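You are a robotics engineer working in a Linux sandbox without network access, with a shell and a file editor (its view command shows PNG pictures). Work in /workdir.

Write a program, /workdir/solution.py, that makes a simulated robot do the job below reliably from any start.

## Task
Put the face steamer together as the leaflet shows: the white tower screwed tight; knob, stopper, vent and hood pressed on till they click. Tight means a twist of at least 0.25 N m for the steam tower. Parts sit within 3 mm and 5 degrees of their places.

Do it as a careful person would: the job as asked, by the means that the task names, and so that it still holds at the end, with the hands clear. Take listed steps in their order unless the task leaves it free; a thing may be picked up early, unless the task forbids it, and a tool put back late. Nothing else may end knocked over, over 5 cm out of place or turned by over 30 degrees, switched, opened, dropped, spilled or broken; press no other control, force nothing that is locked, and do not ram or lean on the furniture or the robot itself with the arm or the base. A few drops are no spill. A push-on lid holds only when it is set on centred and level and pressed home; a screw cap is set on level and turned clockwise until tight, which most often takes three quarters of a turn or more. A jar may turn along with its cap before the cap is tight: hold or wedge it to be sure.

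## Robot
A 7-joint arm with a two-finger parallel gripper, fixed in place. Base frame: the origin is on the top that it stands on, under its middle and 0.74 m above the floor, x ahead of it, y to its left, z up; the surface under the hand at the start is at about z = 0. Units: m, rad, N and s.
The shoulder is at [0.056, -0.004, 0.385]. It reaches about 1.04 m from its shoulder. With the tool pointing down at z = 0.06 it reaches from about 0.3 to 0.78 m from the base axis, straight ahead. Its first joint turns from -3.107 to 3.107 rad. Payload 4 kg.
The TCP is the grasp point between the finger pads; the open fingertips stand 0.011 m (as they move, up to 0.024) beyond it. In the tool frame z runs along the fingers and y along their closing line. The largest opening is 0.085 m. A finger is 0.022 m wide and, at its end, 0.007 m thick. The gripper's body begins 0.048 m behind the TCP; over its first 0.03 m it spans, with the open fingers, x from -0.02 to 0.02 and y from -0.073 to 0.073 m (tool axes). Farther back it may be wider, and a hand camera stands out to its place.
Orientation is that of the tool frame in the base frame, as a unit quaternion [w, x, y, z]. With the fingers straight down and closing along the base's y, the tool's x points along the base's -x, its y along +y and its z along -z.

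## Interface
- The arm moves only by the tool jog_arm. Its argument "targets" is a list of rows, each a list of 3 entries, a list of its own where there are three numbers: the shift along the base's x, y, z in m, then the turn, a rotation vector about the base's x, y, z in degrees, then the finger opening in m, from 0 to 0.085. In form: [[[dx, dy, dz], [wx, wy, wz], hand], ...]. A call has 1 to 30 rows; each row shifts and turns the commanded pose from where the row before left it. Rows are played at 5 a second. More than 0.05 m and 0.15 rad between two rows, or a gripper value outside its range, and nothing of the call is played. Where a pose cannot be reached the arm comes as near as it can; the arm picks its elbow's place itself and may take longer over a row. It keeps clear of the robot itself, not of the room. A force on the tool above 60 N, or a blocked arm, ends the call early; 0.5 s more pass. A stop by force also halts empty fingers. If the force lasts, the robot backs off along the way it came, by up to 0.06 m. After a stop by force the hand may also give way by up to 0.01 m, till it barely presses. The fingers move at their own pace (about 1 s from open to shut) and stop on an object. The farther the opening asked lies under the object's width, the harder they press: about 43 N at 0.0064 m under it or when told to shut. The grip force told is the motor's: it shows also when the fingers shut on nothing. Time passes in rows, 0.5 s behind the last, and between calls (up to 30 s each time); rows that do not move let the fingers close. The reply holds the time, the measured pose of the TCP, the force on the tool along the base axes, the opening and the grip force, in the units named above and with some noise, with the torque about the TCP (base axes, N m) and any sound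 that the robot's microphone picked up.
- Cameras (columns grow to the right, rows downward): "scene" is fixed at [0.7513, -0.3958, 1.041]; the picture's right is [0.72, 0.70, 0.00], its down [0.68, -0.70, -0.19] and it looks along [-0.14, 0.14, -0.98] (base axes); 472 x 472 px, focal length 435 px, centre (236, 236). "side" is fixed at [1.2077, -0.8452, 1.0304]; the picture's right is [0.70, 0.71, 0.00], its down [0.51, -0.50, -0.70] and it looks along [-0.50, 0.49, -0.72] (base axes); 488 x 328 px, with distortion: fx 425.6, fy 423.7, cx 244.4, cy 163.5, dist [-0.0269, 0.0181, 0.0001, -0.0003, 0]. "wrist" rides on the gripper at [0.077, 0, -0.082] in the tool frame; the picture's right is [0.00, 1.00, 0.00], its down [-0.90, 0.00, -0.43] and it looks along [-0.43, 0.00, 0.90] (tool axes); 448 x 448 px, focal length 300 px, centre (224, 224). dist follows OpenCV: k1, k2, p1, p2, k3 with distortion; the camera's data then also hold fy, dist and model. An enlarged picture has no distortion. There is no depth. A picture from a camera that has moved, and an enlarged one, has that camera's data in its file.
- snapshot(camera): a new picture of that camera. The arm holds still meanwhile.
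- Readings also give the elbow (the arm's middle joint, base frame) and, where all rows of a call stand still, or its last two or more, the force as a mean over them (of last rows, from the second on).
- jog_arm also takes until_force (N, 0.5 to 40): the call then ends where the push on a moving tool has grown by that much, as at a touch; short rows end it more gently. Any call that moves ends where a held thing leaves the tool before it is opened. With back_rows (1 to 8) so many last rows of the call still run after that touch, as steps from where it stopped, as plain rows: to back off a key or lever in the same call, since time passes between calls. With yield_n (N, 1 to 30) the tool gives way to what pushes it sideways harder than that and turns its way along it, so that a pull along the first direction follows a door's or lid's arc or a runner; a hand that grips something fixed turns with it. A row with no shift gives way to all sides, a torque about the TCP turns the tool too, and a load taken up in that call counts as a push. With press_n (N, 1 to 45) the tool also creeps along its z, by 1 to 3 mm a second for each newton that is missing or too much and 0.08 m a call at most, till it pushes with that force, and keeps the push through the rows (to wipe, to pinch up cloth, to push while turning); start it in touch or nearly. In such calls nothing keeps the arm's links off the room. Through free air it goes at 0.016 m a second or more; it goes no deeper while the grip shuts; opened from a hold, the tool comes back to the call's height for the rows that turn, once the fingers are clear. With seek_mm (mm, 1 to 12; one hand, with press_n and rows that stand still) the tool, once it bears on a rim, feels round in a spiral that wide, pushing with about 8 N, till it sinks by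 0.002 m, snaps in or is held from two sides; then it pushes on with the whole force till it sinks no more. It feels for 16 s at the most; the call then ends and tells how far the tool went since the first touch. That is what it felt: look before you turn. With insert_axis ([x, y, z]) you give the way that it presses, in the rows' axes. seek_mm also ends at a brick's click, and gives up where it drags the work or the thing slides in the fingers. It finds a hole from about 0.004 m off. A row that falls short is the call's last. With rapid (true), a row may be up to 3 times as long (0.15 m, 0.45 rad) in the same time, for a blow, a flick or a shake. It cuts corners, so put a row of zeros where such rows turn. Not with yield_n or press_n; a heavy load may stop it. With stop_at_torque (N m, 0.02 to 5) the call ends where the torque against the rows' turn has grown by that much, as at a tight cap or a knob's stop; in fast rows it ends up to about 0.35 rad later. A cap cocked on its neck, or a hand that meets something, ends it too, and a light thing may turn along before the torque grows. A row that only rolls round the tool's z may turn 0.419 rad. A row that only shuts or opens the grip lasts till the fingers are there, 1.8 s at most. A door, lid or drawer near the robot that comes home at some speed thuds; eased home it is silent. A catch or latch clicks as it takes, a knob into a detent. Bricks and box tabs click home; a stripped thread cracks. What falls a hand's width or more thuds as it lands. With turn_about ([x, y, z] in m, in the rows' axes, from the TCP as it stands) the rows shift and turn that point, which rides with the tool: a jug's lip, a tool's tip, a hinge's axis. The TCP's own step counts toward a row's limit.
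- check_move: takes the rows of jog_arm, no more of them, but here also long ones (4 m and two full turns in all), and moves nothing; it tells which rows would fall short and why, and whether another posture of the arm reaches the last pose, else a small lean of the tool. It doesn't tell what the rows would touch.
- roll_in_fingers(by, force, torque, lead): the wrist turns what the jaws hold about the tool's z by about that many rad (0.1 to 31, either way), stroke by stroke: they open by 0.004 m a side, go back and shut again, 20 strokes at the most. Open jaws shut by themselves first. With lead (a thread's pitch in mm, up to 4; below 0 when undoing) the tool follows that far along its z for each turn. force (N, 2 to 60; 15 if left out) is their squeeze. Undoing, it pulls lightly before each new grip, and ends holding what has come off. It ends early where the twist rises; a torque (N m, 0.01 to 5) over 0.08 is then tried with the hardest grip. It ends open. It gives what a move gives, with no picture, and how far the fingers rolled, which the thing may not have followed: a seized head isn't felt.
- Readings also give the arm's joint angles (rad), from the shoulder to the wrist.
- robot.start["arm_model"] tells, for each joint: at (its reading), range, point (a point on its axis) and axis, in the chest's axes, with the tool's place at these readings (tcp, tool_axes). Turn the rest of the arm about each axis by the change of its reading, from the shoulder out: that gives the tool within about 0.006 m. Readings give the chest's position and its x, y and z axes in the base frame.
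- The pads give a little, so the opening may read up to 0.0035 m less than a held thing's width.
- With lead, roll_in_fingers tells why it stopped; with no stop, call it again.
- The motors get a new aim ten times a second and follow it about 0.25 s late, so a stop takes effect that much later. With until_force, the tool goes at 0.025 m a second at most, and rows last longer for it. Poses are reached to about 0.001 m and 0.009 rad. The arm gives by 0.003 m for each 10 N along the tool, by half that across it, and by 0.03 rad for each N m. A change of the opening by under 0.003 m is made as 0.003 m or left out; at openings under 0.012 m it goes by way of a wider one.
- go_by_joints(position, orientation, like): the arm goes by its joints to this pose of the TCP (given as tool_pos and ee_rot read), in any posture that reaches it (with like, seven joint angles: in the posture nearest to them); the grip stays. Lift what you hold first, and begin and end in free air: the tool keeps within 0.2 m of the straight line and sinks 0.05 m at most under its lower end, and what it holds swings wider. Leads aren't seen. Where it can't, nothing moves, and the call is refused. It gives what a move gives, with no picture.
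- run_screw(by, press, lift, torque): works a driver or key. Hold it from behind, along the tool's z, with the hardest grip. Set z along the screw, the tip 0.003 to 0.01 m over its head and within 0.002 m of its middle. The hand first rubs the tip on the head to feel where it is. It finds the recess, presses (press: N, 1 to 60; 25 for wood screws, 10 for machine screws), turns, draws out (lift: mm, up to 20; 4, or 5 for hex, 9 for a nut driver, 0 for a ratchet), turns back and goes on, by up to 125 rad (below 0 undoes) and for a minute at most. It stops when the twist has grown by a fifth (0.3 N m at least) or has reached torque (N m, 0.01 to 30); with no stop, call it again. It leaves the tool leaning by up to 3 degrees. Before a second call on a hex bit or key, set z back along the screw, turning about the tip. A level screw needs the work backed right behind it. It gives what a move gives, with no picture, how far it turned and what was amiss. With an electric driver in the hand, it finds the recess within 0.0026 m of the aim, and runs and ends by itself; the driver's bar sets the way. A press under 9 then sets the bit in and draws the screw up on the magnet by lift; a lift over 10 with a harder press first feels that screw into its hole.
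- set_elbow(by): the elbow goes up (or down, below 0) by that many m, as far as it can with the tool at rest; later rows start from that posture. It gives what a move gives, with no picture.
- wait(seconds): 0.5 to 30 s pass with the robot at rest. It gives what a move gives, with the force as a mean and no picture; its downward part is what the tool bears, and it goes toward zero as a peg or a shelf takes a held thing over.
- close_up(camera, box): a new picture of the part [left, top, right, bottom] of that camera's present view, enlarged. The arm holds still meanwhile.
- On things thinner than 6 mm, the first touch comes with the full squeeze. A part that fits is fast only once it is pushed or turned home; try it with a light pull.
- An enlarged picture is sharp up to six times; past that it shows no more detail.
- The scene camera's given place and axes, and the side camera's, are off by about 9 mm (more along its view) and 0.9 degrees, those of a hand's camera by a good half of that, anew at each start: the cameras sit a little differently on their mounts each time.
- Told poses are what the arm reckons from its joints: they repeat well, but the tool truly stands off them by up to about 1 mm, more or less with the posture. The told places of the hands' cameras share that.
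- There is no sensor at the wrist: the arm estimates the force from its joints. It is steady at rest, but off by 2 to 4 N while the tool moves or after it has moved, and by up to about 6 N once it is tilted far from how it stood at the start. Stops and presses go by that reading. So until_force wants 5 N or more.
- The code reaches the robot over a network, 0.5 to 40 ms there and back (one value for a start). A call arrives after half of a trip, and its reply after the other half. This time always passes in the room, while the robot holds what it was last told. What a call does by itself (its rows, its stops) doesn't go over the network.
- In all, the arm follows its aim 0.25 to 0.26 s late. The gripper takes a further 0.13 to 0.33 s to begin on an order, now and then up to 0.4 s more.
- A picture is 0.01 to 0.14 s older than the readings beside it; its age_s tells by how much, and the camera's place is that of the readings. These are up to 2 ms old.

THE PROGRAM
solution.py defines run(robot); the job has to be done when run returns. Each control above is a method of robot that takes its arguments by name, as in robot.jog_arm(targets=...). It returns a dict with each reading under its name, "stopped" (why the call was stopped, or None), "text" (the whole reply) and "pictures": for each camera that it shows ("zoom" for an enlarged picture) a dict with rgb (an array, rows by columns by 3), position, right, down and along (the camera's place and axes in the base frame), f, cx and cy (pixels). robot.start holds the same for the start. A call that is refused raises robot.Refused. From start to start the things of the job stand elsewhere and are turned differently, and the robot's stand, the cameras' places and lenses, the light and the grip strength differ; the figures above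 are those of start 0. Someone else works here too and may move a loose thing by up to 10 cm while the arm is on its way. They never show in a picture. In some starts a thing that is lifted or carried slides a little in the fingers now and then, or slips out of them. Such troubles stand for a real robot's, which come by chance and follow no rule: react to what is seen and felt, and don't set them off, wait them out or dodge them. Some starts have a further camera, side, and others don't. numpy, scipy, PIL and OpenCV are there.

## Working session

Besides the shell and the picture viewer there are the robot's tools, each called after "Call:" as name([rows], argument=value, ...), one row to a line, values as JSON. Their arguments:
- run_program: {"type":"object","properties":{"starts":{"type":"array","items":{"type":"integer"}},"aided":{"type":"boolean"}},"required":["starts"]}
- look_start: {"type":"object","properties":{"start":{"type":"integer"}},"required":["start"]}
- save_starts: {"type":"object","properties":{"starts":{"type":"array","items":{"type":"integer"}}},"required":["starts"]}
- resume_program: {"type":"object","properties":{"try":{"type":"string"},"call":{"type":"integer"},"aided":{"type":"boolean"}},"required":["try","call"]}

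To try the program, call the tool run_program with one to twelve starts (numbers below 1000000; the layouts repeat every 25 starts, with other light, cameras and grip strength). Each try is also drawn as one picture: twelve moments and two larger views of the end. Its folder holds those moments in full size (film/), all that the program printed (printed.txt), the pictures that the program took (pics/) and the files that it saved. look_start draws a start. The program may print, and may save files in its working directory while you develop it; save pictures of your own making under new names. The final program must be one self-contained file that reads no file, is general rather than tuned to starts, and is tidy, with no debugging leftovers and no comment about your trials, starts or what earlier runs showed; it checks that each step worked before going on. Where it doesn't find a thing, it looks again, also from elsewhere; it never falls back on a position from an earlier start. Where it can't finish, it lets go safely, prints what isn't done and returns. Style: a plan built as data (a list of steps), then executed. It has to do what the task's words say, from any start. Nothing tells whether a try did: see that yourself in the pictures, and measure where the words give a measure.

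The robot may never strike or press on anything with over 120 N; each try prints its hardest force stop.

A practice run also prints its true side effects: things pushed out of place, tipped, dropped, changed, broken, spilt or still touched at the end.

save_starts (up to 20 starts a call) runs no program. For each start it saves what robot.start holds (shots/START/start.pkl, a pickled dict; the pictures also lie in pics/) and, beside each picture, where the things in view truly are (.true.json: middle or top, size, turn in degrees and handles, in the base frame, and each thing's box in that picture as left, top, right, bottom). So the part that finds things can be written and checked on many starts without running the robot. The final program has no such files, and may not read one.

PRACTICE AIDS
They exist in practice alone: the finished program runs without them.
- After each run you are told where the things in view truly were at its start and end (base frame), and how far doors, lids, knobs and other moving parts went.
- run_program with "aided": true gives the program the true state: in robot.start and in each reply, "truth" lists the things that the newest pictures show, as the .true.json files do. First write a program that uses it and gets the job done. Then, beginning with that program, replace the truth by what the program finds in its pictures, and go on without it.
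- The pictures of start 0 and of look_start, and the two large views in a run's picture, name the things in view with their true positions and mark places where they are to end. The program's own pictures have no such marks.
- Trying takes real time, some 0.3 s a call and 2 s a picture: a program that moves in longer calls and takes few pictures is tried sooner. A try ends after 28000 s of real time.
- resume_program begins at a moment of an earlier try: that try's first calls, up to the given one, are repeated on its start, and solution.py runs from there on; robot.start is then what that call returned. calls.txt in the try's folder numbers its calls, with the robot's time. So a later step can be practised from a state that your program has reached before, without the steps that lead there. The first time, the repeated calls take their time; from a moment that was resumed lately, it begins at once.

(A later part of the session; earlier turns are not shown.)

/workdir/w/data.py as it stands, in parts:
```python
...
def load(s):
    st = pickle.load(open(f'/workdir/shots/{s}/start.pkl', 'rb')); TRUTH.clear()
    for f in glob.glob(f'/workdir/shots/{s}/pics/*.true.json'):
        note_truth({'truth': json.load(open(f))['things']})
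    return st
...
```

```bash
cd /workdir; cat /tmp/t2.txt | tail -7; ps aux | grep tip.py | head -3; N=1 python3 w/rep.py 039 | grep == | cut -c1-170; awk '/PICK seal/{c++} c>=1' runs/039_start18/say.txt | sed -n '5,48p' | cut -c1-170
```

```text
tank 180 5/5 cpu80 3 3 3 4 4
stopper 90 5/5 cpu25 3 3 3 3 3
vent 180 5/5 cpu68 3 4 3 3 3
hood 66 3/5 cpu1 1 [L7 room37 refind no way to tak] 1 2 [L15 room40 refind no way to tak]
cup 180 5/5 cpu40 3 4 3 4 3
wick 90 4/5 cpu4 3 [L16 room7 refind no way to tak] 2 2 2
knob 90 5/5 cpu17 3 3 2 2 3
agent     9499  0.0  0.0   4320  2656 ?        S    19:18   0:00 grep tip.py
== 039_start18 survey[71] knob[112] filt[153] put seal[238] put Mz0.69 towe[384] cup[413] wick[440] tank[468] stop[507] vent[550] hood[594]
== 039_start25 survey[96] knob[137] filt[217] seal[268] put Mz0.37 towe[430] cup[459] wick[486] tank[513] stop[551] vent[595] hood[638]
== 039_start29 survey[106] knob[168] filt[219] seal[288] put Mz0.75 towe[422] cup[451] wick[478] tank[507] stop[548] vent[588] hood[628]
== 039_start3 survey[70] knob[113] filt[159] seal[218] put Mz1.34 towe[352] cup[381] wick[408] tank[436] stop[478] vent[520] hood[564]
== 039_start33 survey[77] knob[117] filt[158] seal[216] put Mz0.52 towe[353] cup[384] wick[411] tank[439] stop[479] vent[521] hood[565]
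== 039_start34 survey[83] knob[124] filt[169] seal[241] put put Mz0.68 towe[422] cup[451] wick[480] tank[507] stop[549] vent[590] hood[634]
== 039_start37 survey[137] knob[178] filt[224] seal[299] put Mz0.81 towe[460] cup[493] wick[520] tank[548] stop[589] vent[630] hood[674]
== 039_start38 survey[83] knob[130] filt[172] seal[231] put Mz0.66 towe[368] cup[396] wick[424] tank[454] stop[495] vent[537] put hood[606]
[164] in hand seal [  0.4 -22.3  27.4] [ 0.1 -0.   0.1]
[169] hold seal [0.6  0.66] 0.72 slid [ 1.6 -0.  -3.1] [0.  1.7 0. ] err[ 1 -2  3] tilt2/0 foot 109.9 [0.107, 0.115] 0.0076 52.2
[169] BACK OFF it has slid too far in the fingers
[174] hold seal [0.58 0.68] 0.72 slid [0. 0. 0.] [0. 0. 0.] err[ 1 -2  3] tilt0/2 foot 110.8 [0.107, 0.117] 0.0076 51.6
[179] put down [-0.025 -0.447  0.131]
[179] PICK seal cost 0.81 lean 0 tool 0 [-0.025 -0.448  0.028] [  0.  -22.8  27.5] 0.0259
[184] sight seal [0.78 0.84] err[1 0 0] tilt0/0 gap 0.0256 0.1
[186] sight seal [0.74 0.77] err[ 1 -1  0] tilt0/0 gap 0.0256 0.0
[190] sight seal [0.41 0.7 ] err[1 0 0] tilt0/0 gap 0.0076 52.0
[190] in hand seal [ -0.6 -23.   27.7] [ 0.1 -0.   0.1]
[195] hold seal [0.56 0.67] 0.78 slid [0. 0. 0.] [0. 0. 0.] err[0 0 0] tilt0/0 foot 107.4 [0.107, 0.115] 0.0076 51.7
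[197] seat [0.66 0.3 ] err[1 0] tilt0/0
[200] hold seal [0.63 0.67] 0.78 slid [0. 0. 0.] [0. 0. 0.] err[ 1  0 -1] tilt0/1 foot 70.3 [0.07, 0.079] 0.0076 52.0
[208] seat [0.62 0.61] err[2 0] tilt0/0
[209] on seat seal [0.76 0.74] z 69.5 tilt 0.7 true [0.07, 0.079] 1
[237] seat [0.7  0.63] err[1 0] tilt0/0
[238] on seat seal [0.79 0.41] z 51.1 tilt 0.3 true [0.052, 0.06] 0
[238] DONE seal 322.1 cpu 46
[239] PICK tower cost 3.57 lean 72 tool 23 [ 0.053 -0.473  0.036] [-9.5  0.  43.7] 0.0716
[244] sight tower [0.71 0.81] err[1 0 0] tilt90/91 gap 0.0716 0.2
[246] sight tower [0.65 0.58] err[2 1 0] tilt90/91 gap 0.0716 0.1
[252] sight tower [0.65 0.59] err[2 0 0] tilt90/91 gap 0.0524 30.6
[252] in hand tower [-39.8   0.7  23.3] [-1.6  0.   0.5]
[260] hold tower [0.42 0.98] 0.67 slid [0. 0. 0.] [0. 0. 0.] err[-1 -1  1] tilt0/2 foot 107.0 [0.105, 0.181] 0.0524 30.8
[265] put down [ 0.019 -0.559  0.136]
[265] PICK tower cost 0.01 lean 0 tool 0 [ 0.02  -0.57   0.052] [ 0.  0. 52.] 0.0716
[270] track fails stopper [0.4  0.74] err[2 1 0] tilt0/0
[271] confirm stopper True [0.73 0.78] err[1 2 0] tilt0/0
[273] sight tower [0.67 1.  ] err[1 0 0] tilt0/0 gap 0.0724 0.1
[275] sight tower [0.62 0.97] err[1 0 0] tilt0/0 gap 0.0724 0.0
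[279] sight tower [0.38 0.91] err[1 0 0] tilt0/0 gap 0.0528 39.4
[279] in hand tower [-0.  -0.7 52.4] [-0.2  0.   0.8]
[283] track fails base [0.14 0.66] err[-17 -10] tilt0/0
[284] confirm base True [0.71 0.71] err[2 0] tilt0/0
[284] BACK OFF the base has been moved
[289] hold tower [0.54 0.9 ] 0.7 slid [0. 0. 0.] [0. 0. 0.] err[2 0 0] tilt0/0 foot 107.3 [0.107, 0.181] 0.0528 39.5
[291] seat [0.76 0.29] err[1 0] tilt0/0
[294] hold tower [0.62 0.9 ] 0.7 slid [0. 0. 0.] [0. 0. 0.] err[1 0 0] tilt0/0 foot 66.0 [0.066, 0.14] 0.0528 39.7
[301] seat [0.76 0.72] err[1 0] tilt0/0
[302] on seat tower [0.57 0.33] z 64.6 tilt 0.2 true [0.066, 0.14] 0
[310] twist 24 False [-0.16, -0.21, 0.01] 113.7
[314] seat [0.63 0.7 ] err[2 0] tilt0/0
[322] twist 24 False [-0.56, 0.05, 0.02] 113.7
[326] seat [0.56 0.7 ] err[1 0] tilt0/0
```

```bash
cd /workdir; cat > /tmp/bt.py <<'E'
import pickle,sys,numpy as np
log=pickle.load(open(f'runs/{sys.argv[1]}/log.pkl','rb')); last=None
for e in log:
    t=e['truth'].get(sys.argv[2])
    if t:
        cur=np.r_[np.array(t['centre'][:2])*1000,t['yaw']]
        if last is None or abs(cur-last).max()>2.5: print(e['n'],cur,'after',n if last is not None else ''); last=cur
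        n=e['n']
E
python3 /tmp/bt.py 039_start18 base; sed -n '238,284p' runs/039_start18/trace.txt | grep -v -E "snapshot|close_up" | sed 's/{.position.*} |/|/' | cut -c1-200 | head -24; grep -E "twist" runs/039_start25/say.txt
```

```text
1 [ 137. -422.  -45.] after 
260 [ 155. -412.  -55.] after 254
240 jog_arm 1 [0. 0. 0.] 0.0716  | t324.8 p[ 114.4 -387.7  128.7] F[-0.8, 3.3, -1.3] M[-0.63, -0.18, -0.07] g0.0716 0.1 q[-1.95  0.82 -0.78  2.02  0.93  0.7   0.83] ['mean force: [-0.9, 3.15, -1.08]']
241 go_by_joints    | t327.8 p[  52.1 -473.3  137.3] F[0.5, 2.5, -3.0] M[-0.8, 0.07, -0.09] g0.0716 0.0 q[-2.28  0.89 -0.89  2.13  1.73  0.48  1.24] []
243 jog_arm 4 [ -1.2   0.6 -38.5] 0.0716 {'until_force': 9} | t330.1 p[  51.9 -472.3   98.7] F[-0.8, 1.4, 0.6] M[-0.44, -0.07, 0.02] g0.0716 0.2 q[-2.27  1.   -0.87  2.14  1.95  0.53  1.08] []
245 jog_arm 6 [ -0.1  -0.1 -62.9] 0.0716 {'until_force': 9} | t333.4 p[  51.6 -472.6   36. ] F[-1.0, 3.2, -0.7] M[-0.54, -0.16, 0.18] g0.0716 0.1 q[-2.27  1.21 -0.86  2.12  2.18  0.65  0.96] []
247 jog_arm 1 [0.3 0.8 0. ] 0.0716  | t334.3 p[  51.7 -472.5   36. ] F[-0.7, 3.2, -0.5] M[-0.54, -0.11, 0.16] g0.0716 0.0 q[-2.27  1.21 -0.86  2.12  2.18  0.66  0.96] []
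248 jog_arm 1 [0.3 0.7 0. ] 0.0716  | t335.0 p[  51.9 -471.1   36.1] F[-0.8, 2.3, 0.2] M[-0.44, -0.07, 0.12] g0.0716 0.0 q[-2.28  1.21 -0.86  2.13  2.19  0.66  0.96] []
249 jog_arm 1 [0. 0. 0.] 0.0576  | t336.1 p[  51.9 -471.1   36. ] F[-0.7, 2.0, 0.1] M[-0.4, -0.06, 0.12] g0.0576 0.0 q[-2.28  1.21 -0.86  2.13  2.19  0.66  0.96] ['mean force: [-0.74, 2.14, 0.14]']
250 jog_arm 1 [0. 0. 0.] 0.0456  | t337.9 p[  51.9 -471.1   36.2] F[-0.6, 2.1, 0.2] M[-0.41, -0.06, 0.11] g0.0524 30.8 q[-2.28  1.21 -0.86  2.13  2.18  0.66  0.96] ['mean force: [-0.74, 2.1, 0.36]']
251 jog_arm 2 [0. 0. 0.] 0.0456  | t338.8 p[  51.9 -471.1   36.2] F[-0.8, 1.8, 0.5] M[-0.39, -0.08, 0.12] g0.0524 30.6 q[-2.28  1.21 -0.86  2.13  2.18  0.66  0.96] ['mean force: [-0.79, 1.96, 0.38]']
253 jog_arm 3 [ 0.  0. 30.] 0.0456  | t340.2 p[  51.7 -471.5   66.4] F[-1.5, 2.7, -1.6] M[-0.68, -0.11, 0.07] g0.0524 31.3 q[-2.27  1.11 -0.87  2.14  2.09  0.6   1.  ] []
255 jog_arm 4 [-0.   0.  77.3] 0.0456  | t341.7 p[  52.6 -471.   143.8] F[-1.3, 1.0, -3.4] M[-0.56, -0.23, 0.06] g0.0524 30.8 q[-2.28  0.86 -0.88  2.14  1.69  0.46  1.26] []
256 jog_arm 16 [-0.7 -0.4 16.2] 0.0456  | t345.5 p[  51.6 -471.2  159.8] F[0.4, 3.7, -3.1] M[-0.83, 0.11, -0.14] g0.0524 30.3 q[-2.29  0.81 -0.87  2.13  1.6   0.41  1.35] []
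257 jog_arm 21 [-15.  -44.1   0.2] 0.0456  | t350.2 p[  35.8 -516.1  160.2] F[0.5, 3.7, -3.0] M[-0.89, 0.13, -0.19] g0.0524 30.5 q[-2.62  1.44 -1.32  2.31  2.49  0.98 -0.18] []
258 go_by_joints    | t362.7 p[  19.2 -558.9  159.8] F[2.1, 4.2, -1.8] M[-0.67, 0.11, -0.45] g0.0524 30.2 q[-2.17  1.21 -0.3   2.29  0.53 -1.38  0.44] []
259 go_by_joints    | t363.4 p[  19.1 -558.8  152. ] F[3.0, 3.5, -0.1] M[-0.42, 0.25, -0.47] g0.0524 30.8 q[-2.17  1.23 -0.3   2.28  0.54 -1.39  0.44] []
261 jog_arm 9 [ -0.  -0. -99.] 0.0456 {'until_force': 9} | t368.0 p[  18.7 -558.6   53. ] F[-0.4, 1.7, -1.6] M[-0.46, 0.08, 0.06] g0.0524 30.2 q[-2.15  1.49 -0.24  2.11  0.61 -1.46  0.48] []
262 jog_arm 10 [  0.   0. -20.] 0.0456 {'until_force': 6} | t369.8 p[  18.8 -559.5   47.1] F[-0.5, 3.0, 0.4] M[-0.51, 0.09, -0.06] g0.0524 30.7 q[-2.15  1.5  -0.24  2.09  0.61 -1.47  0.48] ['stopped i
263 jog_arm 1 [0. 0. 0.] 0.0656  | t370.9 p[  18.6 -558.5   46.8] F[0.7, 2.2, -0.5] M[-0.37, 0.13, -0.17] g0.0664 0.1 q[-2.15  1.5  -0.24  2.09  0.61 -1.46  0.47] ['mean force: [0.48, 2.14, -0.31]']
264 jog_arm 3 [ 0.  0. 30.] 0.0656  | t372.0 p[  19.1 -558.4   77.3] F[-0.8, 2.3, -2.2] M[-0.63, -0.01, 0.06] g0.0664 0.2 q[-2.15  1.43 -0.25  2.16  0.59 -1.45  0.46] []
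265 jog_arm 3 [ 0.   0.  58.6] 0.0656  | t373.1 p[  19.2 -558.6  136.2] F[0.7, 3.4, -2.1] M[-0.74, -0.02, -0.32] g0.0664 0.0 q[-2.17  1.27 -0.28  2.26  0.55 -1.4   0.44] []
266 jog_arm 1 [0. 0. 0.] 0.0716  | t374.3 p[  19.2 -558.7  136.1] F[1.1, 3.3, -2.5] M[-0.8, -0.06, -0.4] g0.0724 0.0 q[-2.17  1.27 -0.28  2.26  0.55 -1.4   0.44] ['mean force: [0.93, 3.29, -2.58]']
267 go_by_joints    | t377.2 p[  19.5 -563.2  132.8] F[0.0, 2.8, -2.8] M[-0.79, -0.07, 0.07] g0.0724 0.0 q[-2.15  0.96 -0.45  2.17  0.17 -0.66  0.56] []
268 go_by_joints    | t380.1 p[  19.5 -566.6  130.3] F[-1.6, 2.1, -2.5] M[-0.69, -0.18, -0.02] g0.0724 0.0 q[-1.87  0.79 -0.23  1.85  0.15  0.12  0.39] []
269 go_by_joints    | t383.0 p[  20.3 -569.4  126.7] F[0.0, 1.6, -2.6] M[-0.34, 0.05, 0.06] g0.0724 0.1 q[-1.75  0.93 -0.2   1.36  0.21  0.87  0.38] []
[331] twist 24 False [0.39, 0.29, -0.09] 114.0
[344] twist 24 False [0.17, 0.03, -0.01] 114.1
[356] twist 24 False [0.32, -0.12, 0.03] 114.2
[368] twist 24 False [0.0, -0.04, -0.01] 113.3
[380] twist 24 False [-0.12, -0.05, -0.01] 113.0
[407] twist 24 False [-0.4, 0.16, -0.06] 113.0
[424] twist 24 True [-0.01, 0.2, 0.37] 112.4
```

```bash
cd /workdir; ls; ls w w/src w/dev; wc -l w/src/*; cat w/build.py
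```

```text
pics
runs
shots
solution.py
start0
w
w:
a.png
b.png
build.py
cal0.py
cal1.py
cal2.py
data.py
dev
e1.py
e10.py
e2.py
e3.py
e4.py
e5.py
e6.py
e7.py
e8.py
e9.py
ed.py
feels.py
holds.pkl
kin.py
kinall.sh
lamp.py
leaf.pkl
leaf_all.pkl
leafs.py
lib0.py
mont.py
rep.py
say.sh
slides.py
src
src_032
src_ctx6
swivel.py
t.py
t1.py
t2.py
t3.py
t4.py
tip.py
vis0.py
x8.pkl
x8b.pkl
yaw

w/dev:
col1.py
common.py
exp1.py
exp10.py
exp11.py
exp12.py
exp13.py
exp14.py
exp2.py
exp3.py
exp4.py
exp5.py
exp6.py
exp7.py
exp8.py
exp9.py
first8.py
only_survey.py
sw.py
watch.py

w/src:
1_geometry.py
2_shapes.py
3_vision.py
3b_detect.py
4_arm.py
5_cell.py
6_survey.py
7_job.py
   187 w/src/1_geometry.py
   287 w/src/2_shapes.py
   206 w/src/3_vision.py
   135 w/src/3b_detect.py
   198 w/src/4_arm.py
   302 w/src/5_cell.py
   225 w/src/6_survey.py
   564 w/src/7_job.py
  2104 total
"""python3 w/build.py [extra dev files...] : concatenates src into solution.py"""
import sys, glob
parts=sorted(glob.glob('/workdir/w/src/*.py'))
args=sys.argv[1:]
out='/workdir/solution.py'
if args and args[0].startswith('-o'): out=args.pop(0)[2:]
open(out,'w').write(''.join(open(p).read() for p in parts+args))
```

```bash
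cd /workdir; cat w/src/1_geometry.py w/src/2_shapes.py
```

```text
"""Put the face steamer together as its leaflet shows.

The things are found by matching models of their shapes to the edges and colours in the pictures.
Grasps and paths are chosen against those models, and PLAN lists the leaflet's steps.
Lengths are in metres, except in the tables of shapes, which are in millimetres.
"""
import contextlib
import heapq
import itertools
import re
from collections import namedtuple
from functools import cached_property, lru_cache

import cv2
import numpy as np
from scipy.optimize import least_squares
from scipy.spatial.transform import Rotation

MM = 0.001
DEG = np.pi / 180
UP = np.array([0.0, 0.0, 1.0])


class Setback(Exception):
    """Something did not work as planned; the step may be tried again."""


# ------------------------------------------------------------------------------------- geometry

def norm(v):
    return np.sqrt(np.einsum("...i,...i", v, v))


def unit(v):
    return v / np.maximum(norm(v), 1e-12)[..., None]


def wrap(angle):
    return (angle + np.pi) % (2 * np.pi) - np.pi


def turn(vector):
    return Rotation.from_rotvec(vector).as_matrix()


def turn_between(R_from, R_to):
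    return Rotation.from_matrix(R_to @ np.swapaxes(R_from, -1, -2)).as_rotvec()


def about_z(angle):
    c, s, o = np.cos(angle), np.sin(angle), np.zeros_like(angle)
    return np.array([[c, s, o], [-s, c, o], [o, o, o + 1]]).T


def about_y(angle):
    c, s, o = np.cos(angle), np.sin(angle), np.zeros_like(angle)
    return np.array([[c, o, -s], [o, o + 1, o], [s, o, c]]).T


def swing_to(axis):
    """The shortest turn, as a rotation vector, that takes the z axis to this one."""
    side = np.cross(UP, axis)
    return unit(side) * np.arctan2(norm(side), axis[2])


class Pose(namedtuple("Pose", "p R")):
    """A place and an orientation."""

    def out(self, points):
        return points @ self.R.T + self.p

    def into(self, points):
        return (points - self.p) @ self.R

    def times(self, other):
        return Pose(self.out(other.p), self.R @ other.R)

    def inverse(self):
        return Pose(-self.p @ self.R, self.R.T)

    def shifted(self, shift):
        return Pose(self.p + shift, self.R)

    def turned(self, vector, centre):
        R = turn(vector)
        return Pose(centre + R @ (self.p - centre), R @ self.R)


def sample(image, u, v):
    """The image's interpolated values at columns u and rows v."""
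    shape, count = u.shape + image.shape[2:], u.size
    if count == 0:
        return np.zeros(shape, np.float32)
    width = min(count, 4096)
    maps = [np.resize(a.astype(np.float32), (-(-count // width), width)) for a in (u, v)]
    values = cv2.remap(image, *maps, cv2.INTER_LINEAR, borderMode=cv2.BORDER_REPLICATE)
    return values.reshape((-1,) + image.shape[2:])[:count].reshape(shape)


def box_distance(points, centre, half):
    over = np.abs(points - centre) - half
    return norm(np.maximum(over, 0)) + np.minimum(over.max(-1), 0)


def level_grid(half_x, half_y, step):
    """Rows of points at z = 0 round the origin."""
    x, y = np.meshgrid(*(np.arange(-round(half / step), round(half / step) + 1) * step
                         for half in (half_x, half_y)))
    return np.stack([x, y, 0 * x], -1)


def box_surface(counts):
    """Points on the box from -1 to 1, so many along each axis."""
    grid = np.array(list(itertools.product(*(np.linspace(-1, 1, count) for count in counts))))
    return grid[np.abs(grid).max(1) == 1]


def line_points(a, b, step):
    """Points along a straight edge, and its direction at each."""
    count = max(1, int(norm(b - a) / step))
    share = (np.arange(count)[:, None] + 0.5) / count
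    return a + (b - a) * share, np.tile(unit(b - a), (count, 1))


def ring_points(radius, height, step):
    """Points round a level circle, and its direction at each."""
    angle = np.linspace(0, 2 * np.pi, max(8, int(2 * np.pi * radius / step)), endpoint=False)
    c, s = np.cos(angle), np.sin(angle)
    return np.stack([radius * c, radius * s, 0 * c + height], 1), np.stack([-s, c, 0 * c], 1)


def joined(pieces):
    return tuple(np.vstack(column) for column in zip(*pieces))


class Lathe:
    """A round shape: a (radius, height) profile, listed anticlockwise, and lines painted on it."""

    CELL = 0.00025
    RIM = 0.004

    def __init__(self, profile, lines=()):
        start = np.array(profile, float) * MM
        end = np.roll(start, -1, 0)
        normal = unit(end - start)[:, ::-1] * [1, -1]
        sharp = ((normal * np.roll(normal, 1, 0)).sum(1) < 0.9) & (start[:, 0] > 0)
        self.rings = np.vstack([start[sharp], np.reshape(lines, (-1, 2)) * MM])
        self.walls = [wall for wall in zip(start, end, normal) if wall[0][0] + wall[1][0] > 0]
        self.radius, self.height = start.max(0)
        self.centre = UP * self.height / 2
        self.size = np.hypot(self.radius, self.height / 2)
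        self.field = self.distance_field()
        rings = [ring_points(*a + (b - a) * t, 0.005)[0] for a, b, _ in self.walls
                 for t in np.arange(0, 1, 0.005 / norm(b - a))]
        self.skin = np.vstack(rings)

    def distance_field(self):
        r, z = np.meshgrid(np.arange(0, self.radius + self.RIM, self.CELL),
                           np.arange(-self.RIM, self.height + self.RIM, self.CELL))
        grid = np.stack([r, z], -1)
        distance, inside = np.ones(r.shape), np.zeros(r.shape, bool)
        for a, b, _ in self.walls:
            share = np.clip((grid - a) @ (b - a) / norm(b - a) ** 2, 0, 1)
            distance = np.minimum(distance, norm(grid - a - share[..., None] * (b - a)))
            if a[1] != b[1]:
                crossing = a[0] + (z - a[1]) / (b[1] - a[1]) * (b[0] - a[0])
                inside ^= ((a[1] > z) != (b[1] > z)) & (r < crossing)
        return np.where(inside, -distance, distance).astype(np.float32)

    def distance(self, points):
        u = np.hypot(points[..., 0], points[..., 1]) / self.CELL
        v = (points[..., 2] + self.RIM) / self.CELL
        near_u, near_v = np.minimum(u, self.field.shape[1] - 1), np.clip(v, 0, len(self.field) - 1)
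        return sample(self.field, near_u, near_v) + np.hypot(u - near_u, v - near_v) * self.CELL

    def outline(self, eye, step):
        """Points and directions of the edges that can show to an eye at this place."""
        pieces = [ring_points(r, z, step) for r, z in self.rings]
        away, side = max(np.hypot(eye[0], eye[1]), 1e-6), np.arctan2(eye[1], eye[0])
        for a, b, normal in self.walls:
            if normal[0] > 0.05 and norm(b - a) > step:
                cosine = (a[0] - normal[1] * (eye[2] - a[1]) / normal[0]) / away
                for sign in (-1, 1) if abs(cosine) < 1 else ():
                    plane = np.array([about_z(side + sign * np.arccos(cosine))[:, 0], UP])
                    pieces.append(line_points(a @ plane, b @ plane, step))
        return joined(pieces)


# ------------------------------------------------------------------------------------- the things

class SteamerBase:
    """A rounded box with the tank's well, the boiler's neck, the knob's shaft and the fitted parts."""

    NECK = np.array([-42, 8, 52]) * MM
    SHAFT = np.array([8, -37, 52]) * MM
    WELL = np.array([50, 12, 28]) * MM
    ROUNDING = 0.0063
    MIDDLE = np.array([0, 0, 26.7]) * MM
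    CORE = np.array([92.2, 56.2, 25.3]) * MM - ROUNDING
    centre, radius = MIDDLE, 0.108

    def __init__(self):
        self.fittings = {
            "neck": (self.NECK, Lathe([(16.4, 0), (21.2, 0), (21.2, 18.5), (19.7, 20), (17.9, 20),
                                       (16.4, 18.5)])),
            "shaft": (self.SHAFT, Lathe([(0, 0), (11.3, 0), (11.3, 0.9), (10.7, 1.5), (3, 1.5),
                                         (3, 9.5), (2.2, 10.3), (0, 10.3)]))}
        self.hollows = [
            (self.WELL, Lathe([(0, 0), (25.6, 0), (25.6, 22.5), (27.1, 24), (27.1, 27), (0, 27)])),
            (self.NECK - UP * 0.024, Lathe([(0, 0), (16.4, 0), (16.4, 27), (0, 27)]))]
        self.skin = self.MIDDLE + (self.CORE + self.ROUNDING) * box_surface((9, 6, 3))

    @property
    def height(self):
        return self.top_at(self.NECK)

    @property
    def size(self):
        return max(0.11, np.hypot(0.095, self.height - self.MIDDLE[2]))

    def top_at(self, seat):
        """How high the base, with what is fitted to it, stands at a seat."""
        return max([self.NECK[2]] + [place[2] + fitting.height for place, fitting in self.fittings.values()
                                     if place[0] == seat[0]])

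    def distance(self, points):
        distance = box_distance(points, self.MIDDLE, self.CORE) - self.ROUNDING
        for place, hollow in self.hollows:
            distance = np.maximum(distance, -hollow.distance(points - place))
        for place, fitting in self.fittings.values():
            distance = np.minimum(distance, fitting.distance(points - place))
        return distance

    def outline(self, eye, step):
        pieces = []
        for place, fitting in self.fittings.values():
            points, directions = fitting.outline(eye - place, step)
            pieces.append((points + place, directions))
        for radius, height in self.hollows[0][1].rings[:3]:
            points, directions = ring_points(radius, height, step)
            pieces.append((points + self.WELL, directions))
        axes = np.eye(3)
        for i, a, b, sign in itertools.product(range(3), (-1, 1), (-1, 1), (-1, 1)):
            u, v, along = axes[i - 1] * a, axes[i - 2] * b, axes[i] * self.CORE
            middle = self.MIDDLE + (u + v) * self.CORE
            sight = (eye - middle) * (1 - axes[i])
            sine = min(1, self.ROUNDING / norm(sight))
            normal = unit(sight) * sine + sign * np.cross(axes[i], unit(sight)) * np.sqrt(1 - sine ** 2)
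            if normal @ u >= 0 and normal @ v >= 0:
                middle = middle + normal * self.ROUNDING
                pieces.append(line_points(middle - along, middle + along, step))
        return joined(pieces)


class Leaflet:
    """A card on a folded stand. It faces -y, and the wall is behind it."""

    WALL = 0.107
    FOOT = np.array([0, -0.0965, 0])
    FACE = np.array([[0.21, 0, 0], unit(np.array([0, 0.186, 0.265])) * 0.297])
    MARGIN = 0.005
    centre, size, radius, height = UP * 0.133, 0.27, 0.23, 0.265

    def __init__(self):
        self.corners = self.on_face(np.array([(-1, 0), (1, 0), (1, 1), (-1, 1)]))
        self.skin = np.vstack([self.corners, self.corners * [1, -1, 0]])

    def on_face(self, shares):
        """Points on the card, from -1 to 1 across it and from 0 to 1 up it."""
        return self.FOOT + shares @ self.FACE

    def distance(self, points):
        x, y, z = np.moveaxis(points, -1, 0)
        front = (points - self.FOOT) @ unit(np.cross(*self.FACE))
        card = np.max([np.abs(x) - self.FACE[0, 0], front, z - self.height, self.FOOT[1] - y], 0)
        return np.minimum(card, self.WALL - y) - self.MARGIN

    def outline(self, eye, step):
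        return joined([line_points(a, b, step) for a, b in zip(self.corners, np.roll(self.corners, 1, 0))])


SHAPES = {
    "base": SteamerBase(),
    "leaflet": Leaflet(),
    "knob": Lathe([(0, 9), (3.2, 9), (3.2, 0), (12.85, 0), (12.4, 15.5), (8, 16.25), (0, 16.25)],
                  [(6.45, 16.25), (8, 16.25)]),
    "filter": Lathe([(0, 0), (15.3, 0), (16, 0.7), (16, 33.3), (6, 33.3), (6, 56.8), (4.8, 58),
                     (0, 58)], [(16, 29.9)]),
    "seal": Lathe([(21.5, 0.9), (22.4, 0), (26.3, 0), (27.1, 0.8), (27.1, 7.2), (26.3, 8),
                   (22.4, 8), (21.5, 7.1)]),
    "tower": Lathe([(22.3, 0), (26.8, 0), (26.8, 62), (22, 62), (22, 74), (18.2, 74), (17, 72.8),
                    (17, 56), (22.3, 56)], [(26.8, 16.4)]),
    "cup": Lathe([(0, 0), (15.8, 0), (16.4, 0.6), (16.4, 22.2), (20.1, 22.2), (20.1, 29.9),
                  (14.5, 29.9), (13.2, 28.6), (13.2, 4), (0, 4)]),
    "wick": Lathe([(0, 0), (11.4, 0), (12.6, 1.2), (12.6, 34.8), (11.4, 36), (0, 36)]),
    "tank": Lathe([(0, 0), (24, 0), (25.2, 1.2), (25.2, 73.3), (21.6, 80.5), (13.2, 83.3),
                   (13.2, 92), (10.8, 92), (10.8, 60), (0, 60)]),
    "stopper": Lathe([(0, 0), (9.8, 0), (10.6, 0.8), (10.6, 8.7), (14.8, 8.7), (14.8, 18.3),
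                      (13.6, 19.9), (0, 19.9)]),
    "vent": Lathe([(22.4, 0), (29, 0), (29, 3), (25.4, 3), (25.4, 34), (24.4, 35), (0, 35), (0, 32),
                   (22.4, 32)]),
    "hood": Lathe([(26, 0), (29.2, 0), (29.2, 13.8), (53.2, 54), (53.2, 65.1), (52.3, 66),
                   (50.2, 66), (50.2, 53.8), (26, 13.8)]),
}

# How a part is held: its width between the pads, the band of heights that they may bear on, how far
# down the fingertips may go when it is to be fitted, the pads' distance from its axis, and by how
# much the jaws close under its width to hold it and open over its width to let it go.
Hold = namedtuple("Hold", "width low high fitting offset squeeze play")
HOLDS = {name: Hold(*np.array(values) * MM) for name, values in {
    "knob": (25.6, 2.5, 16, 3, 0, 8, 10),
    "filter": (12, 35, 58, 45, 0, 8, 10),
    "seal": (7.9, 2, 8, 3.5, 22.8, 8, 5),
    "tower": (53.6, 2, 62, 32, 0, 8, 12),
    "cup": (40, 14, 30, 23.5, 0, 8, 10),
    "wick": (25, 10, 34, 27.5, 0, 5, 10),
    "tank": (50.4, 2, 73, 48, 0, 8, 10),
    "stopper": (30, 5, 18, 10.5, 0, 8, 10),
    "vent": (50.6, 7, 33, 10, 0, 8, 12),
    "hood": (4, 55, 66, 55, 51.3, 8, 10),
}.items()}


class Thing:
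    """A shape at a pose."""

    def __init__(self, name, pose):
        self.name, self.shape, self.pose = name, SHAPES[name], pose

    @property
    def centre(self):
        return self.pose.out(self.shape.centre)

    @property
    def tilt(self):
        return np.arccos(np.clip(self.pose.R[2, 2], -1, 1))

    @property
    def skin(self):
        return self.pose.out(self.shape.skin)

    def distance(self, points):
        return self.shape.distance(self.pose.into(points))


# ------------------------------------------------------------------------------------- the robot

SHOULDER = np.array([0.06, 0.0, 0.385])
UPPER_ARM, FOREARM, WRIST_TO_TCP = 0.4208, 0.3143, 0.3095
WRIST_RANGE = (0.256, 0.722)
JOINT_SIGNS = np.array([1, 1, -1, 1, -1, 1, -1])
JOINT_LIMITS = np.array([2.9, 2.1, 2.9, 2.52, 2.9, 1.94, 2.9])
# The postures tried for a pose: how far the elbow is swung to the right, which way the wrist bends.
SWINGS, BENDS = np.array(list(itertools.product(np.arange(-90, 91, 10) * DEG, (1, -1)))).T
LINK_RADIUS = 0.055
# Lamps stand out from the wall: this high, this far, and at least this far along it from the robot.
LAMP_HEIGHT, LAMP_REACH, LAMP_GAP = 0.68, 0.39, 0.29
STAND = (np.array([0.02, 0.033, 0.0]), np.array([0.108, 0.177, 0.103]))  # its middle and half size
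MAST, MAST_RADIUS = np.array([-0.045, 0.165, 0.0]), 0.04  # it stands on the stand
CAMERA = Pose(np.array([0.077, 0.0, -0.082]),
              np.column_stack([[0, 1, 0], unit(np.array([-0.903, 0, -0.43])),
                               unit(np.array([-0.43, 0, 0.903]))]))
FINGERS_DOWN = np.diag([1.0, -1.0, -1.0])
OPEN = 0.085
FINGER_REACH = 0.047  # how far the fingers can go over a thing before it meets the palm


def fingertip(gap):
    """How far the fingertips stand beyond the TCP."""
    return np.interp(gap / MM, (0, 12, 25, 40, 55, 70, 85),
                     (23.9, 24.1, 23.7, 22.3, 19.8, 16.2, 10.8)) * MM


@lru_cache(None)
def hand_boxes(gap_mm):
    """The hand as boxes (centre, half size) in the tool frame; the first four are the fingers."""
    y, z = gap_mm / 2, fingertip(gap_mm * MM) / MM
    paired = [(11, y, y + 7, z - 38, z), (7.5, y + 7, y + 14, z - 46, z - 6),
              (18, y + 1, y + 14, z - 50, z - 38), (14, y + 14, y + 32, z - 60, z - 41)]
    spans = [((-x, x), sorted((s * y0, s * y1)), (z0, z1))
             for x, y0, y1, z0, z1 in paired for s in (-1, 1)]
    spans += [((-20, 20), (-70, 70), (-96, -48)), ((-38, 38), (-38, 38), (-160, -97)),
              ((36, 97), (-16, 16), (-120, -80)), ((-56, -32), (-18, 18), (-121, -81)),
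              ((30, 78), (-50, 50), (-172, -133)), ((-42, 42), (-42, 42), (-350, -160))]
    spans = np.array(spans) * MM
    return list(zip(spans.mean(2), (spans[..., 1] - spans[..., 0]) / 2))


@lru_cache(None)
def hand_skin(gap_mm):
    """Points on the hand's surface, and for each whether it lies on a finger."""
    points, on_finger = [], []
    for index, (centre, half) in enumerate(hand_boxes(gap_mm)):
        step = 0.008 if index < 4 else 0.014 if index < 9 else 0.025
        points.append(centre + half * box_surface(np.ceil(2 * half / step).astype(int) + 1))
        on_finger += [index < 4] * len(points[-1])
    return np.vstack(points), np.array(on_finger)


def bearing(point):
    """The direction of a point as seen from the arm's first joint."""
    return np.arctan2(point[1] - SHOULDER[1], point[0] - SHOULDER[0])


def tool_axes(heading, lean=0.0):
    """The tool with its camera on the side of this heading and the fingers leaning that way."""
    return about_z(heading) @ about_y(-lean) @ FINGERS_DOWN


def wrist_at(tool):
    return tool.p - WRIST_TO_TCP * tool.R[:, 2]


def postures(tool):
    """The joint angles that reach a pose, one row for each of SWINGS and BENDS."""
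    wrist = wrist_at(tool) - SHOULDER
    span, right = norm(wrist), unit(np.cross(wrist, UP))
    along = (span ** 2 + UPPER_ARM ** 2 - FOREARM ** 2) / (2 * span)
    outward = np.c_[np.cos(SWINGS), np.sin(SWINGS)] @ [np.cross(right, unit(wrist)), right]
    elbow = unit(wrist) * along + outward * np.sqrt(max(UPPER_ARM ** 2 - along ** 2, 0))
    R, angles = np.eye(3), []
    for link, sign in ((elbow, 1), (wrist - elbow, 1), (tool.R[:, 2], BENDS)):
        x, y, z = np.einsum("...i,...ij->j...", link, R)
        angles += [np.arctan2(sign * y, sign * x), sign * np.arctan2(np.hypot(x, y), z)]
        R = R @ about_z(angles[-2]) @ about_y(angles[-1])
    x, y, _ = (-tool.R[:, 0] @ R).T
    return np.stack(angles + [np.arctan2(y, x)], 1) * JOINT_SIGNS


def linkage(joints):
    """The places and axes of the joints, and the tool's pose, for one posture or for rows of them."""
    place, R, places, axes = SHOULDER + 0 * joints[..., :3], np.eye(3), [], []
    for angle, sign, length in zip(joints.T, JOINT_SIGNS,
                                   (0, UPPER_ARM, 0, FOREARM, 0, WRIST_TO_TCP, 0)):
        R = R @ (about_y if length else about_z)(sign * angle)
        places.append(place)
        axes.append(sign * R[..., 1 if length else 2])
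        place = place + length * R[..., 2]
    return np.array(places), np.array(axes), Pose(place, R @ about_z(np.pi))


def foresee(joints, poses):
    """The postures through these poses, as the arm finds them when jogged: with the least motion."""
    for pose in poses:
        for share in (0.5, 1, 1):
            places, axes, tool = linkage(joints)
            slopes = np.concatenate([np.cross(axes, tool.p - places), axes], -1)
            miss = np.concatenate([pose.p - tool.p, turn_between(tool.R, pose.R)], -1)
            inverse = np.linalg.pinv(np.moveaxis(slopes, 0, -2), 0.01)
            joints = joints + share * np.einsum("...i,...ij->...j", miss, inverse)
        yield joints


def to_polar(tool):
    """A pose as bearing, radius, height, lean (two numbers) and twist, which blend well on a path."""
    side = bearing(tool.p)
    R = about_z(-side) @ tool.R @ FINGERS_DOWN
    lean = swing_to(R[:, 2])
    twist = turn(-lean) @ R
    return np.array([side, norm((tool.p - SHOULDER)[:2]), tool.p[2], lean[0], lean[1],
                     np.arctan2(twist[1, 0], twist[0, 0])])


def from_polar(polar):
    """The pose for these polar numbers, drawn in or pushed out as far as the arm's reach demands."""
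    side, radius, height, lean_x, lean_y, twist = polar
    R = turn([lean_x, lean_y, 0]) @ about_z(twist) @ FINGERS_DOWN
    back = WRIST_TO_TCP * R[:, 2]
    across = back[1] ** 2 + (height - back[2] - SHOULDER[2]) ** 2
    near, far = (back[0] + np.sqrt(max(span ** 2 - across, 0.1 ** 2))
                 for span in (WRIST_RANGE[0] + 1e-5, WRIST_RANGE[1] - 1e-5))
    place = about_z(side) @ [np.clip(radius, near, far), 0, height] + SHOULDER * [1, 1, 0]
    return Pose(place, about_z(side) @ R)
```

```bash
cd /workdir; cat w/src/4_arm.py
```

```text
# ------------------------------------------------------------------------------------- the arm

def blend(start, end, step=0.04, angle=0.13):
    """Poses along the straight line from one pose to another, without the first."""
    shift, spin = end.p - start.p, turn_between(start.R, end.R)
    count = int(max(norm(shift) / step, norm(spin) / angle)) + 1
    return [Pose(start.p + shift * t, turn(spin * t) @ start.R) for t in np.arange(1, count + 1) / count]


def between(start, end, step=0.06):
    """Postures along the straight way from one to another, with both of them."""
    return np.linspace(start, end, int(abs(end - start).max() / step) + 2)


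def tool_path(start, end):
    """The poses through which the tool passes from one posture to another."""
    return list(map(Pose, *linkage(between(start, end))[2]))


def separation(a, b):
    return norm(a.p - b.p) + 0.1 * norm(turn_between(a.R, b.R))


def closest(poses, pose):
    """The index of the pose in a list that lies nearest to this one."""
    return int(np.argmin([separation(pose, other) for other in poses]))


class Arm:
    """The robot's controls. `aim` is the commanded pose, `tool` the measured one."""

    def __init__(self, robot):
        self.robot, self.reading = robot, robot.start
        self.aim, self.grip = self.tool, min(OPEN, self.gap)
        self.mounts = {"wrist": np.zeros(6), "scene": np.zeros(6)}
        self.lenses = {name: robot.start["pictures"][name] for name in self.mounts}
        self.clicked = self.loaded = False
        self.bumps = 0

    @property
    def tool(self):
        w, x, y, z = self.reading["ee_rot"]
        return Pose(np.array(self.reading["tool_pos"]), Rotation.from_quat([x, y, z, w]).as_matrix())

    @property
    def joints(self):
        return np.array(self.reading["joint angles"])

    @property
    def gap(self):
        return self.reading["finger_gap"]

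    @property
    def force(self):
        return np.array(self.reading["contact_force"])

    @property
    def grip_force(self):
        return self.reading["grip_force"]

    @property
    def holding(self):
        return self.gap > 0.0012 and self.grip_force > 1.2

    def call(self, control, **arguments):
        try:
            self.reading = getattr(self.robot, control)(**arguments)
        except self.robot.Refused as refusal:
            self.aim = self.tool
            raise Setback(f"the robot refused a move ({refusal})") from refusal
        self.clicked |= bool(re.search(r"heard:.*(click|snap)", self.reading["text"]))

    def follow(self, poses, **options):
        """Go through these poses; returns why the arm stopped early, or None."""
        poses = [pose for a, b in zip([self.aim] + poses, poses) for pose in blend(a, b, 0.049, 0.145)]
        for start in range(0, len(poses), 30):
            rows = []
            for pose in poses[start:start + 30]:
                rows.append([(pose.p - self.aim.p).tolist(),
                             (turn_between(self.aim.R, pose.R) / DEG).tolist(), float(self.grip)])
                self.aim = pose
            self.call("jog_arm", targets=rows, **options)
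            if self.reading["stopped"] or "press_n" in options:
                self.aim = self.tool
                return self.reading["stopped"]
        return None

    def move(self, poses):
        """Go through these poses in free air; if something is in the way, come back."""
        path, goal = [self.aim] + poses, poses[-1]
        stopped = self.follow(poses)
        if stopped and "blocked" in stopped:
            self.bumps += 1
            self.follow(path[:max(1, closest(path, self.tool))][::-1])
        elif stopped and "left the tool" in stopped and not self.loaded:
            stopped = self.follow(poses[closest(poses, self.tool):])
        for _ in range(3):
            miss = separation(self.tool, goal)
            if miss < 0.005 and not stopped:
                return
            if stopped or miss > 0.03 or norm(self.force) > 10 or "out of reach" in self.reading["text"]:
                break
            self.aim = self.tool
            stopped = self.follow([goal])
        self.aim = self.tool
        raise Setback(f"the arm did not get where it should ({stopped or 'it fell short'})")

    def shift(self, shift, step=0.03):
        self.move(blend(self.aim, self.aim.shifted(shift), step))

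    def trim(self, goal, within=0.0007):
        """Correct the aim till the measured pose is the goal."""
        for _ in range(5):
            shift, spin = goal.p - self.tool.p, turn_between(self.tool.R, goal.R)
            if norm(shift * [1, 1, 0.7]) < within and norm(spin) < 0.015 or norm(self.force) > 10:
                break
            spin *= norm(spin) > 0.012
            self.follow([Pose(self.aim.p + 0.7 * shift, turn(spin) @ self.aim.R)])

    def feel(self, shift, force=8.0, step=0.002):
        """Move slowly till the tool meets something; returns whether it did."""
        return bool(self.follow(blend(self.aim, self.aim.shifted(shift), step), until_force=force))

    def lower(self, goal):
        """Go straight to a pose near other things, and stop at any touch."""
        if self.follow(blend(self.aim, goal, 0.012), until_force=9):
            raise Setback("the hand met something on its way down")

    def press(self, force, rows=6, **options):
        """Push straight down with this force."""
        return self.follow([self.aim] * rows, press_n=force, insert_axis=[0, 0, -1], **options)

    def set_grip(self, gap):
        self.grip, self.loaded = float(np.clip(gap, 0, OPEN)), False
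        self.follow([self.aim])

    def close_on(self, width, squeeze):
        """Close the jaws and let them settle; returns whether they hold something of this width."""
        self.set_grip(width - squeeze)
        for _ in range(4):
            gap = self.gap
            if not self.follow([self.aim] * 2) and abs(self.gap - gap) < 0.0005:
                break
        self.loaded = self.holding and -0.007 < self.gap - width < 0.003
        return self.loaded

    def go_by_joints(self, joints):
        """Go straight to a posture; returns why the arm stopped early, or None."""
        goal = linkage(joints)[2]
        x, y, z, w = Rotation.from_matrix(goal.R).as_quat().tolist()
        try:
            self.call("go_by_joints", position=goal.p.tolist(), orientation=[w, x, y, z],
                      like=joints.tolist())
        except Setback:
            return self.follow(tool_path(self.joints, joints)[1:])
        self.aim = self.tool if self.reading["stopped"] else goal
        return self.reading["stopped"]

    def go(self, route):
        """Go from posture to posture in short hops; if something is in the way, come back."""
        stride = 1.2 if self.loaded else 2.0
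        route = route[:1] + [joints for a, b in zip(route, route[1:]) for joints in between(a, b, stride)[1:]]
        for before, joints in zip(route, route[1:]):
            stopped = self.go_by_joints(joints)
            if stopped and "left the tool" in stopped and not self.loaded:
                stopped = self.go_by_joints(joints)
            if stopped and "blocked" in stopped:
                self.bumps += 1
                self.go_by_joints(before)
            if stopped:
                raise Setback(f"the arm did not get where it should ({stopped})")

    def bodies(self, camera):
        """The corners of the parts of the robot that may stand in this camera's view."""
        tool, cube, ball = self.tool, box_surface((2, 2, 2)), 0.085 * unit(box_surface((3, 3, 3)))
        margin = 0.003 if camera == "wrist" else 0.015
        hand = [tool.out(centre + (half + margin) * cube)
                for centre, half in hand_boxes(round(self.gap / MM))]
        if camera == "wrist":
            return hand[:9]
        joints = [SHOULDER * [1, 1, 0], SHOULDER, self.reading["elbow"],
                  wrist_at(tool), tool.p - 0.05 * tool.R[:, 2]]
        return hand + [np.vstack([a + ball, b + ball]) for a, b in zip(joints, joints[1:])]

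    def look(self, camera="wrist", at=None, size=None):
        """A new picture, if asked enlarged to show a ball of this size round that point."""
        mount, gap = self.mounts[camera], self.gap if camera == "wrist" else None
        if at is None:
            return View(self.robot.snapshot(camera=camera)["pictures"][camera], mount, gap)
        whole = View(self.lenses[camera], mount)
        if camera == "wrist":
            whole.told = self.tool.times(CAMERA)
        extent = np.array(whole.rgb.shape[1::-1])
        half = np.clip(size / whole.pixel_size(at), extent.min() / 12, extent.min() / 2)
        middle = np.clip(whole.project(at), half, extent - half)
        reply = self.robot.close_up(camera=camera, box=np.r_[middle - half, middle + half].tolist())
        return View(reply["pictures"]["zoom"], mount, gap)
```

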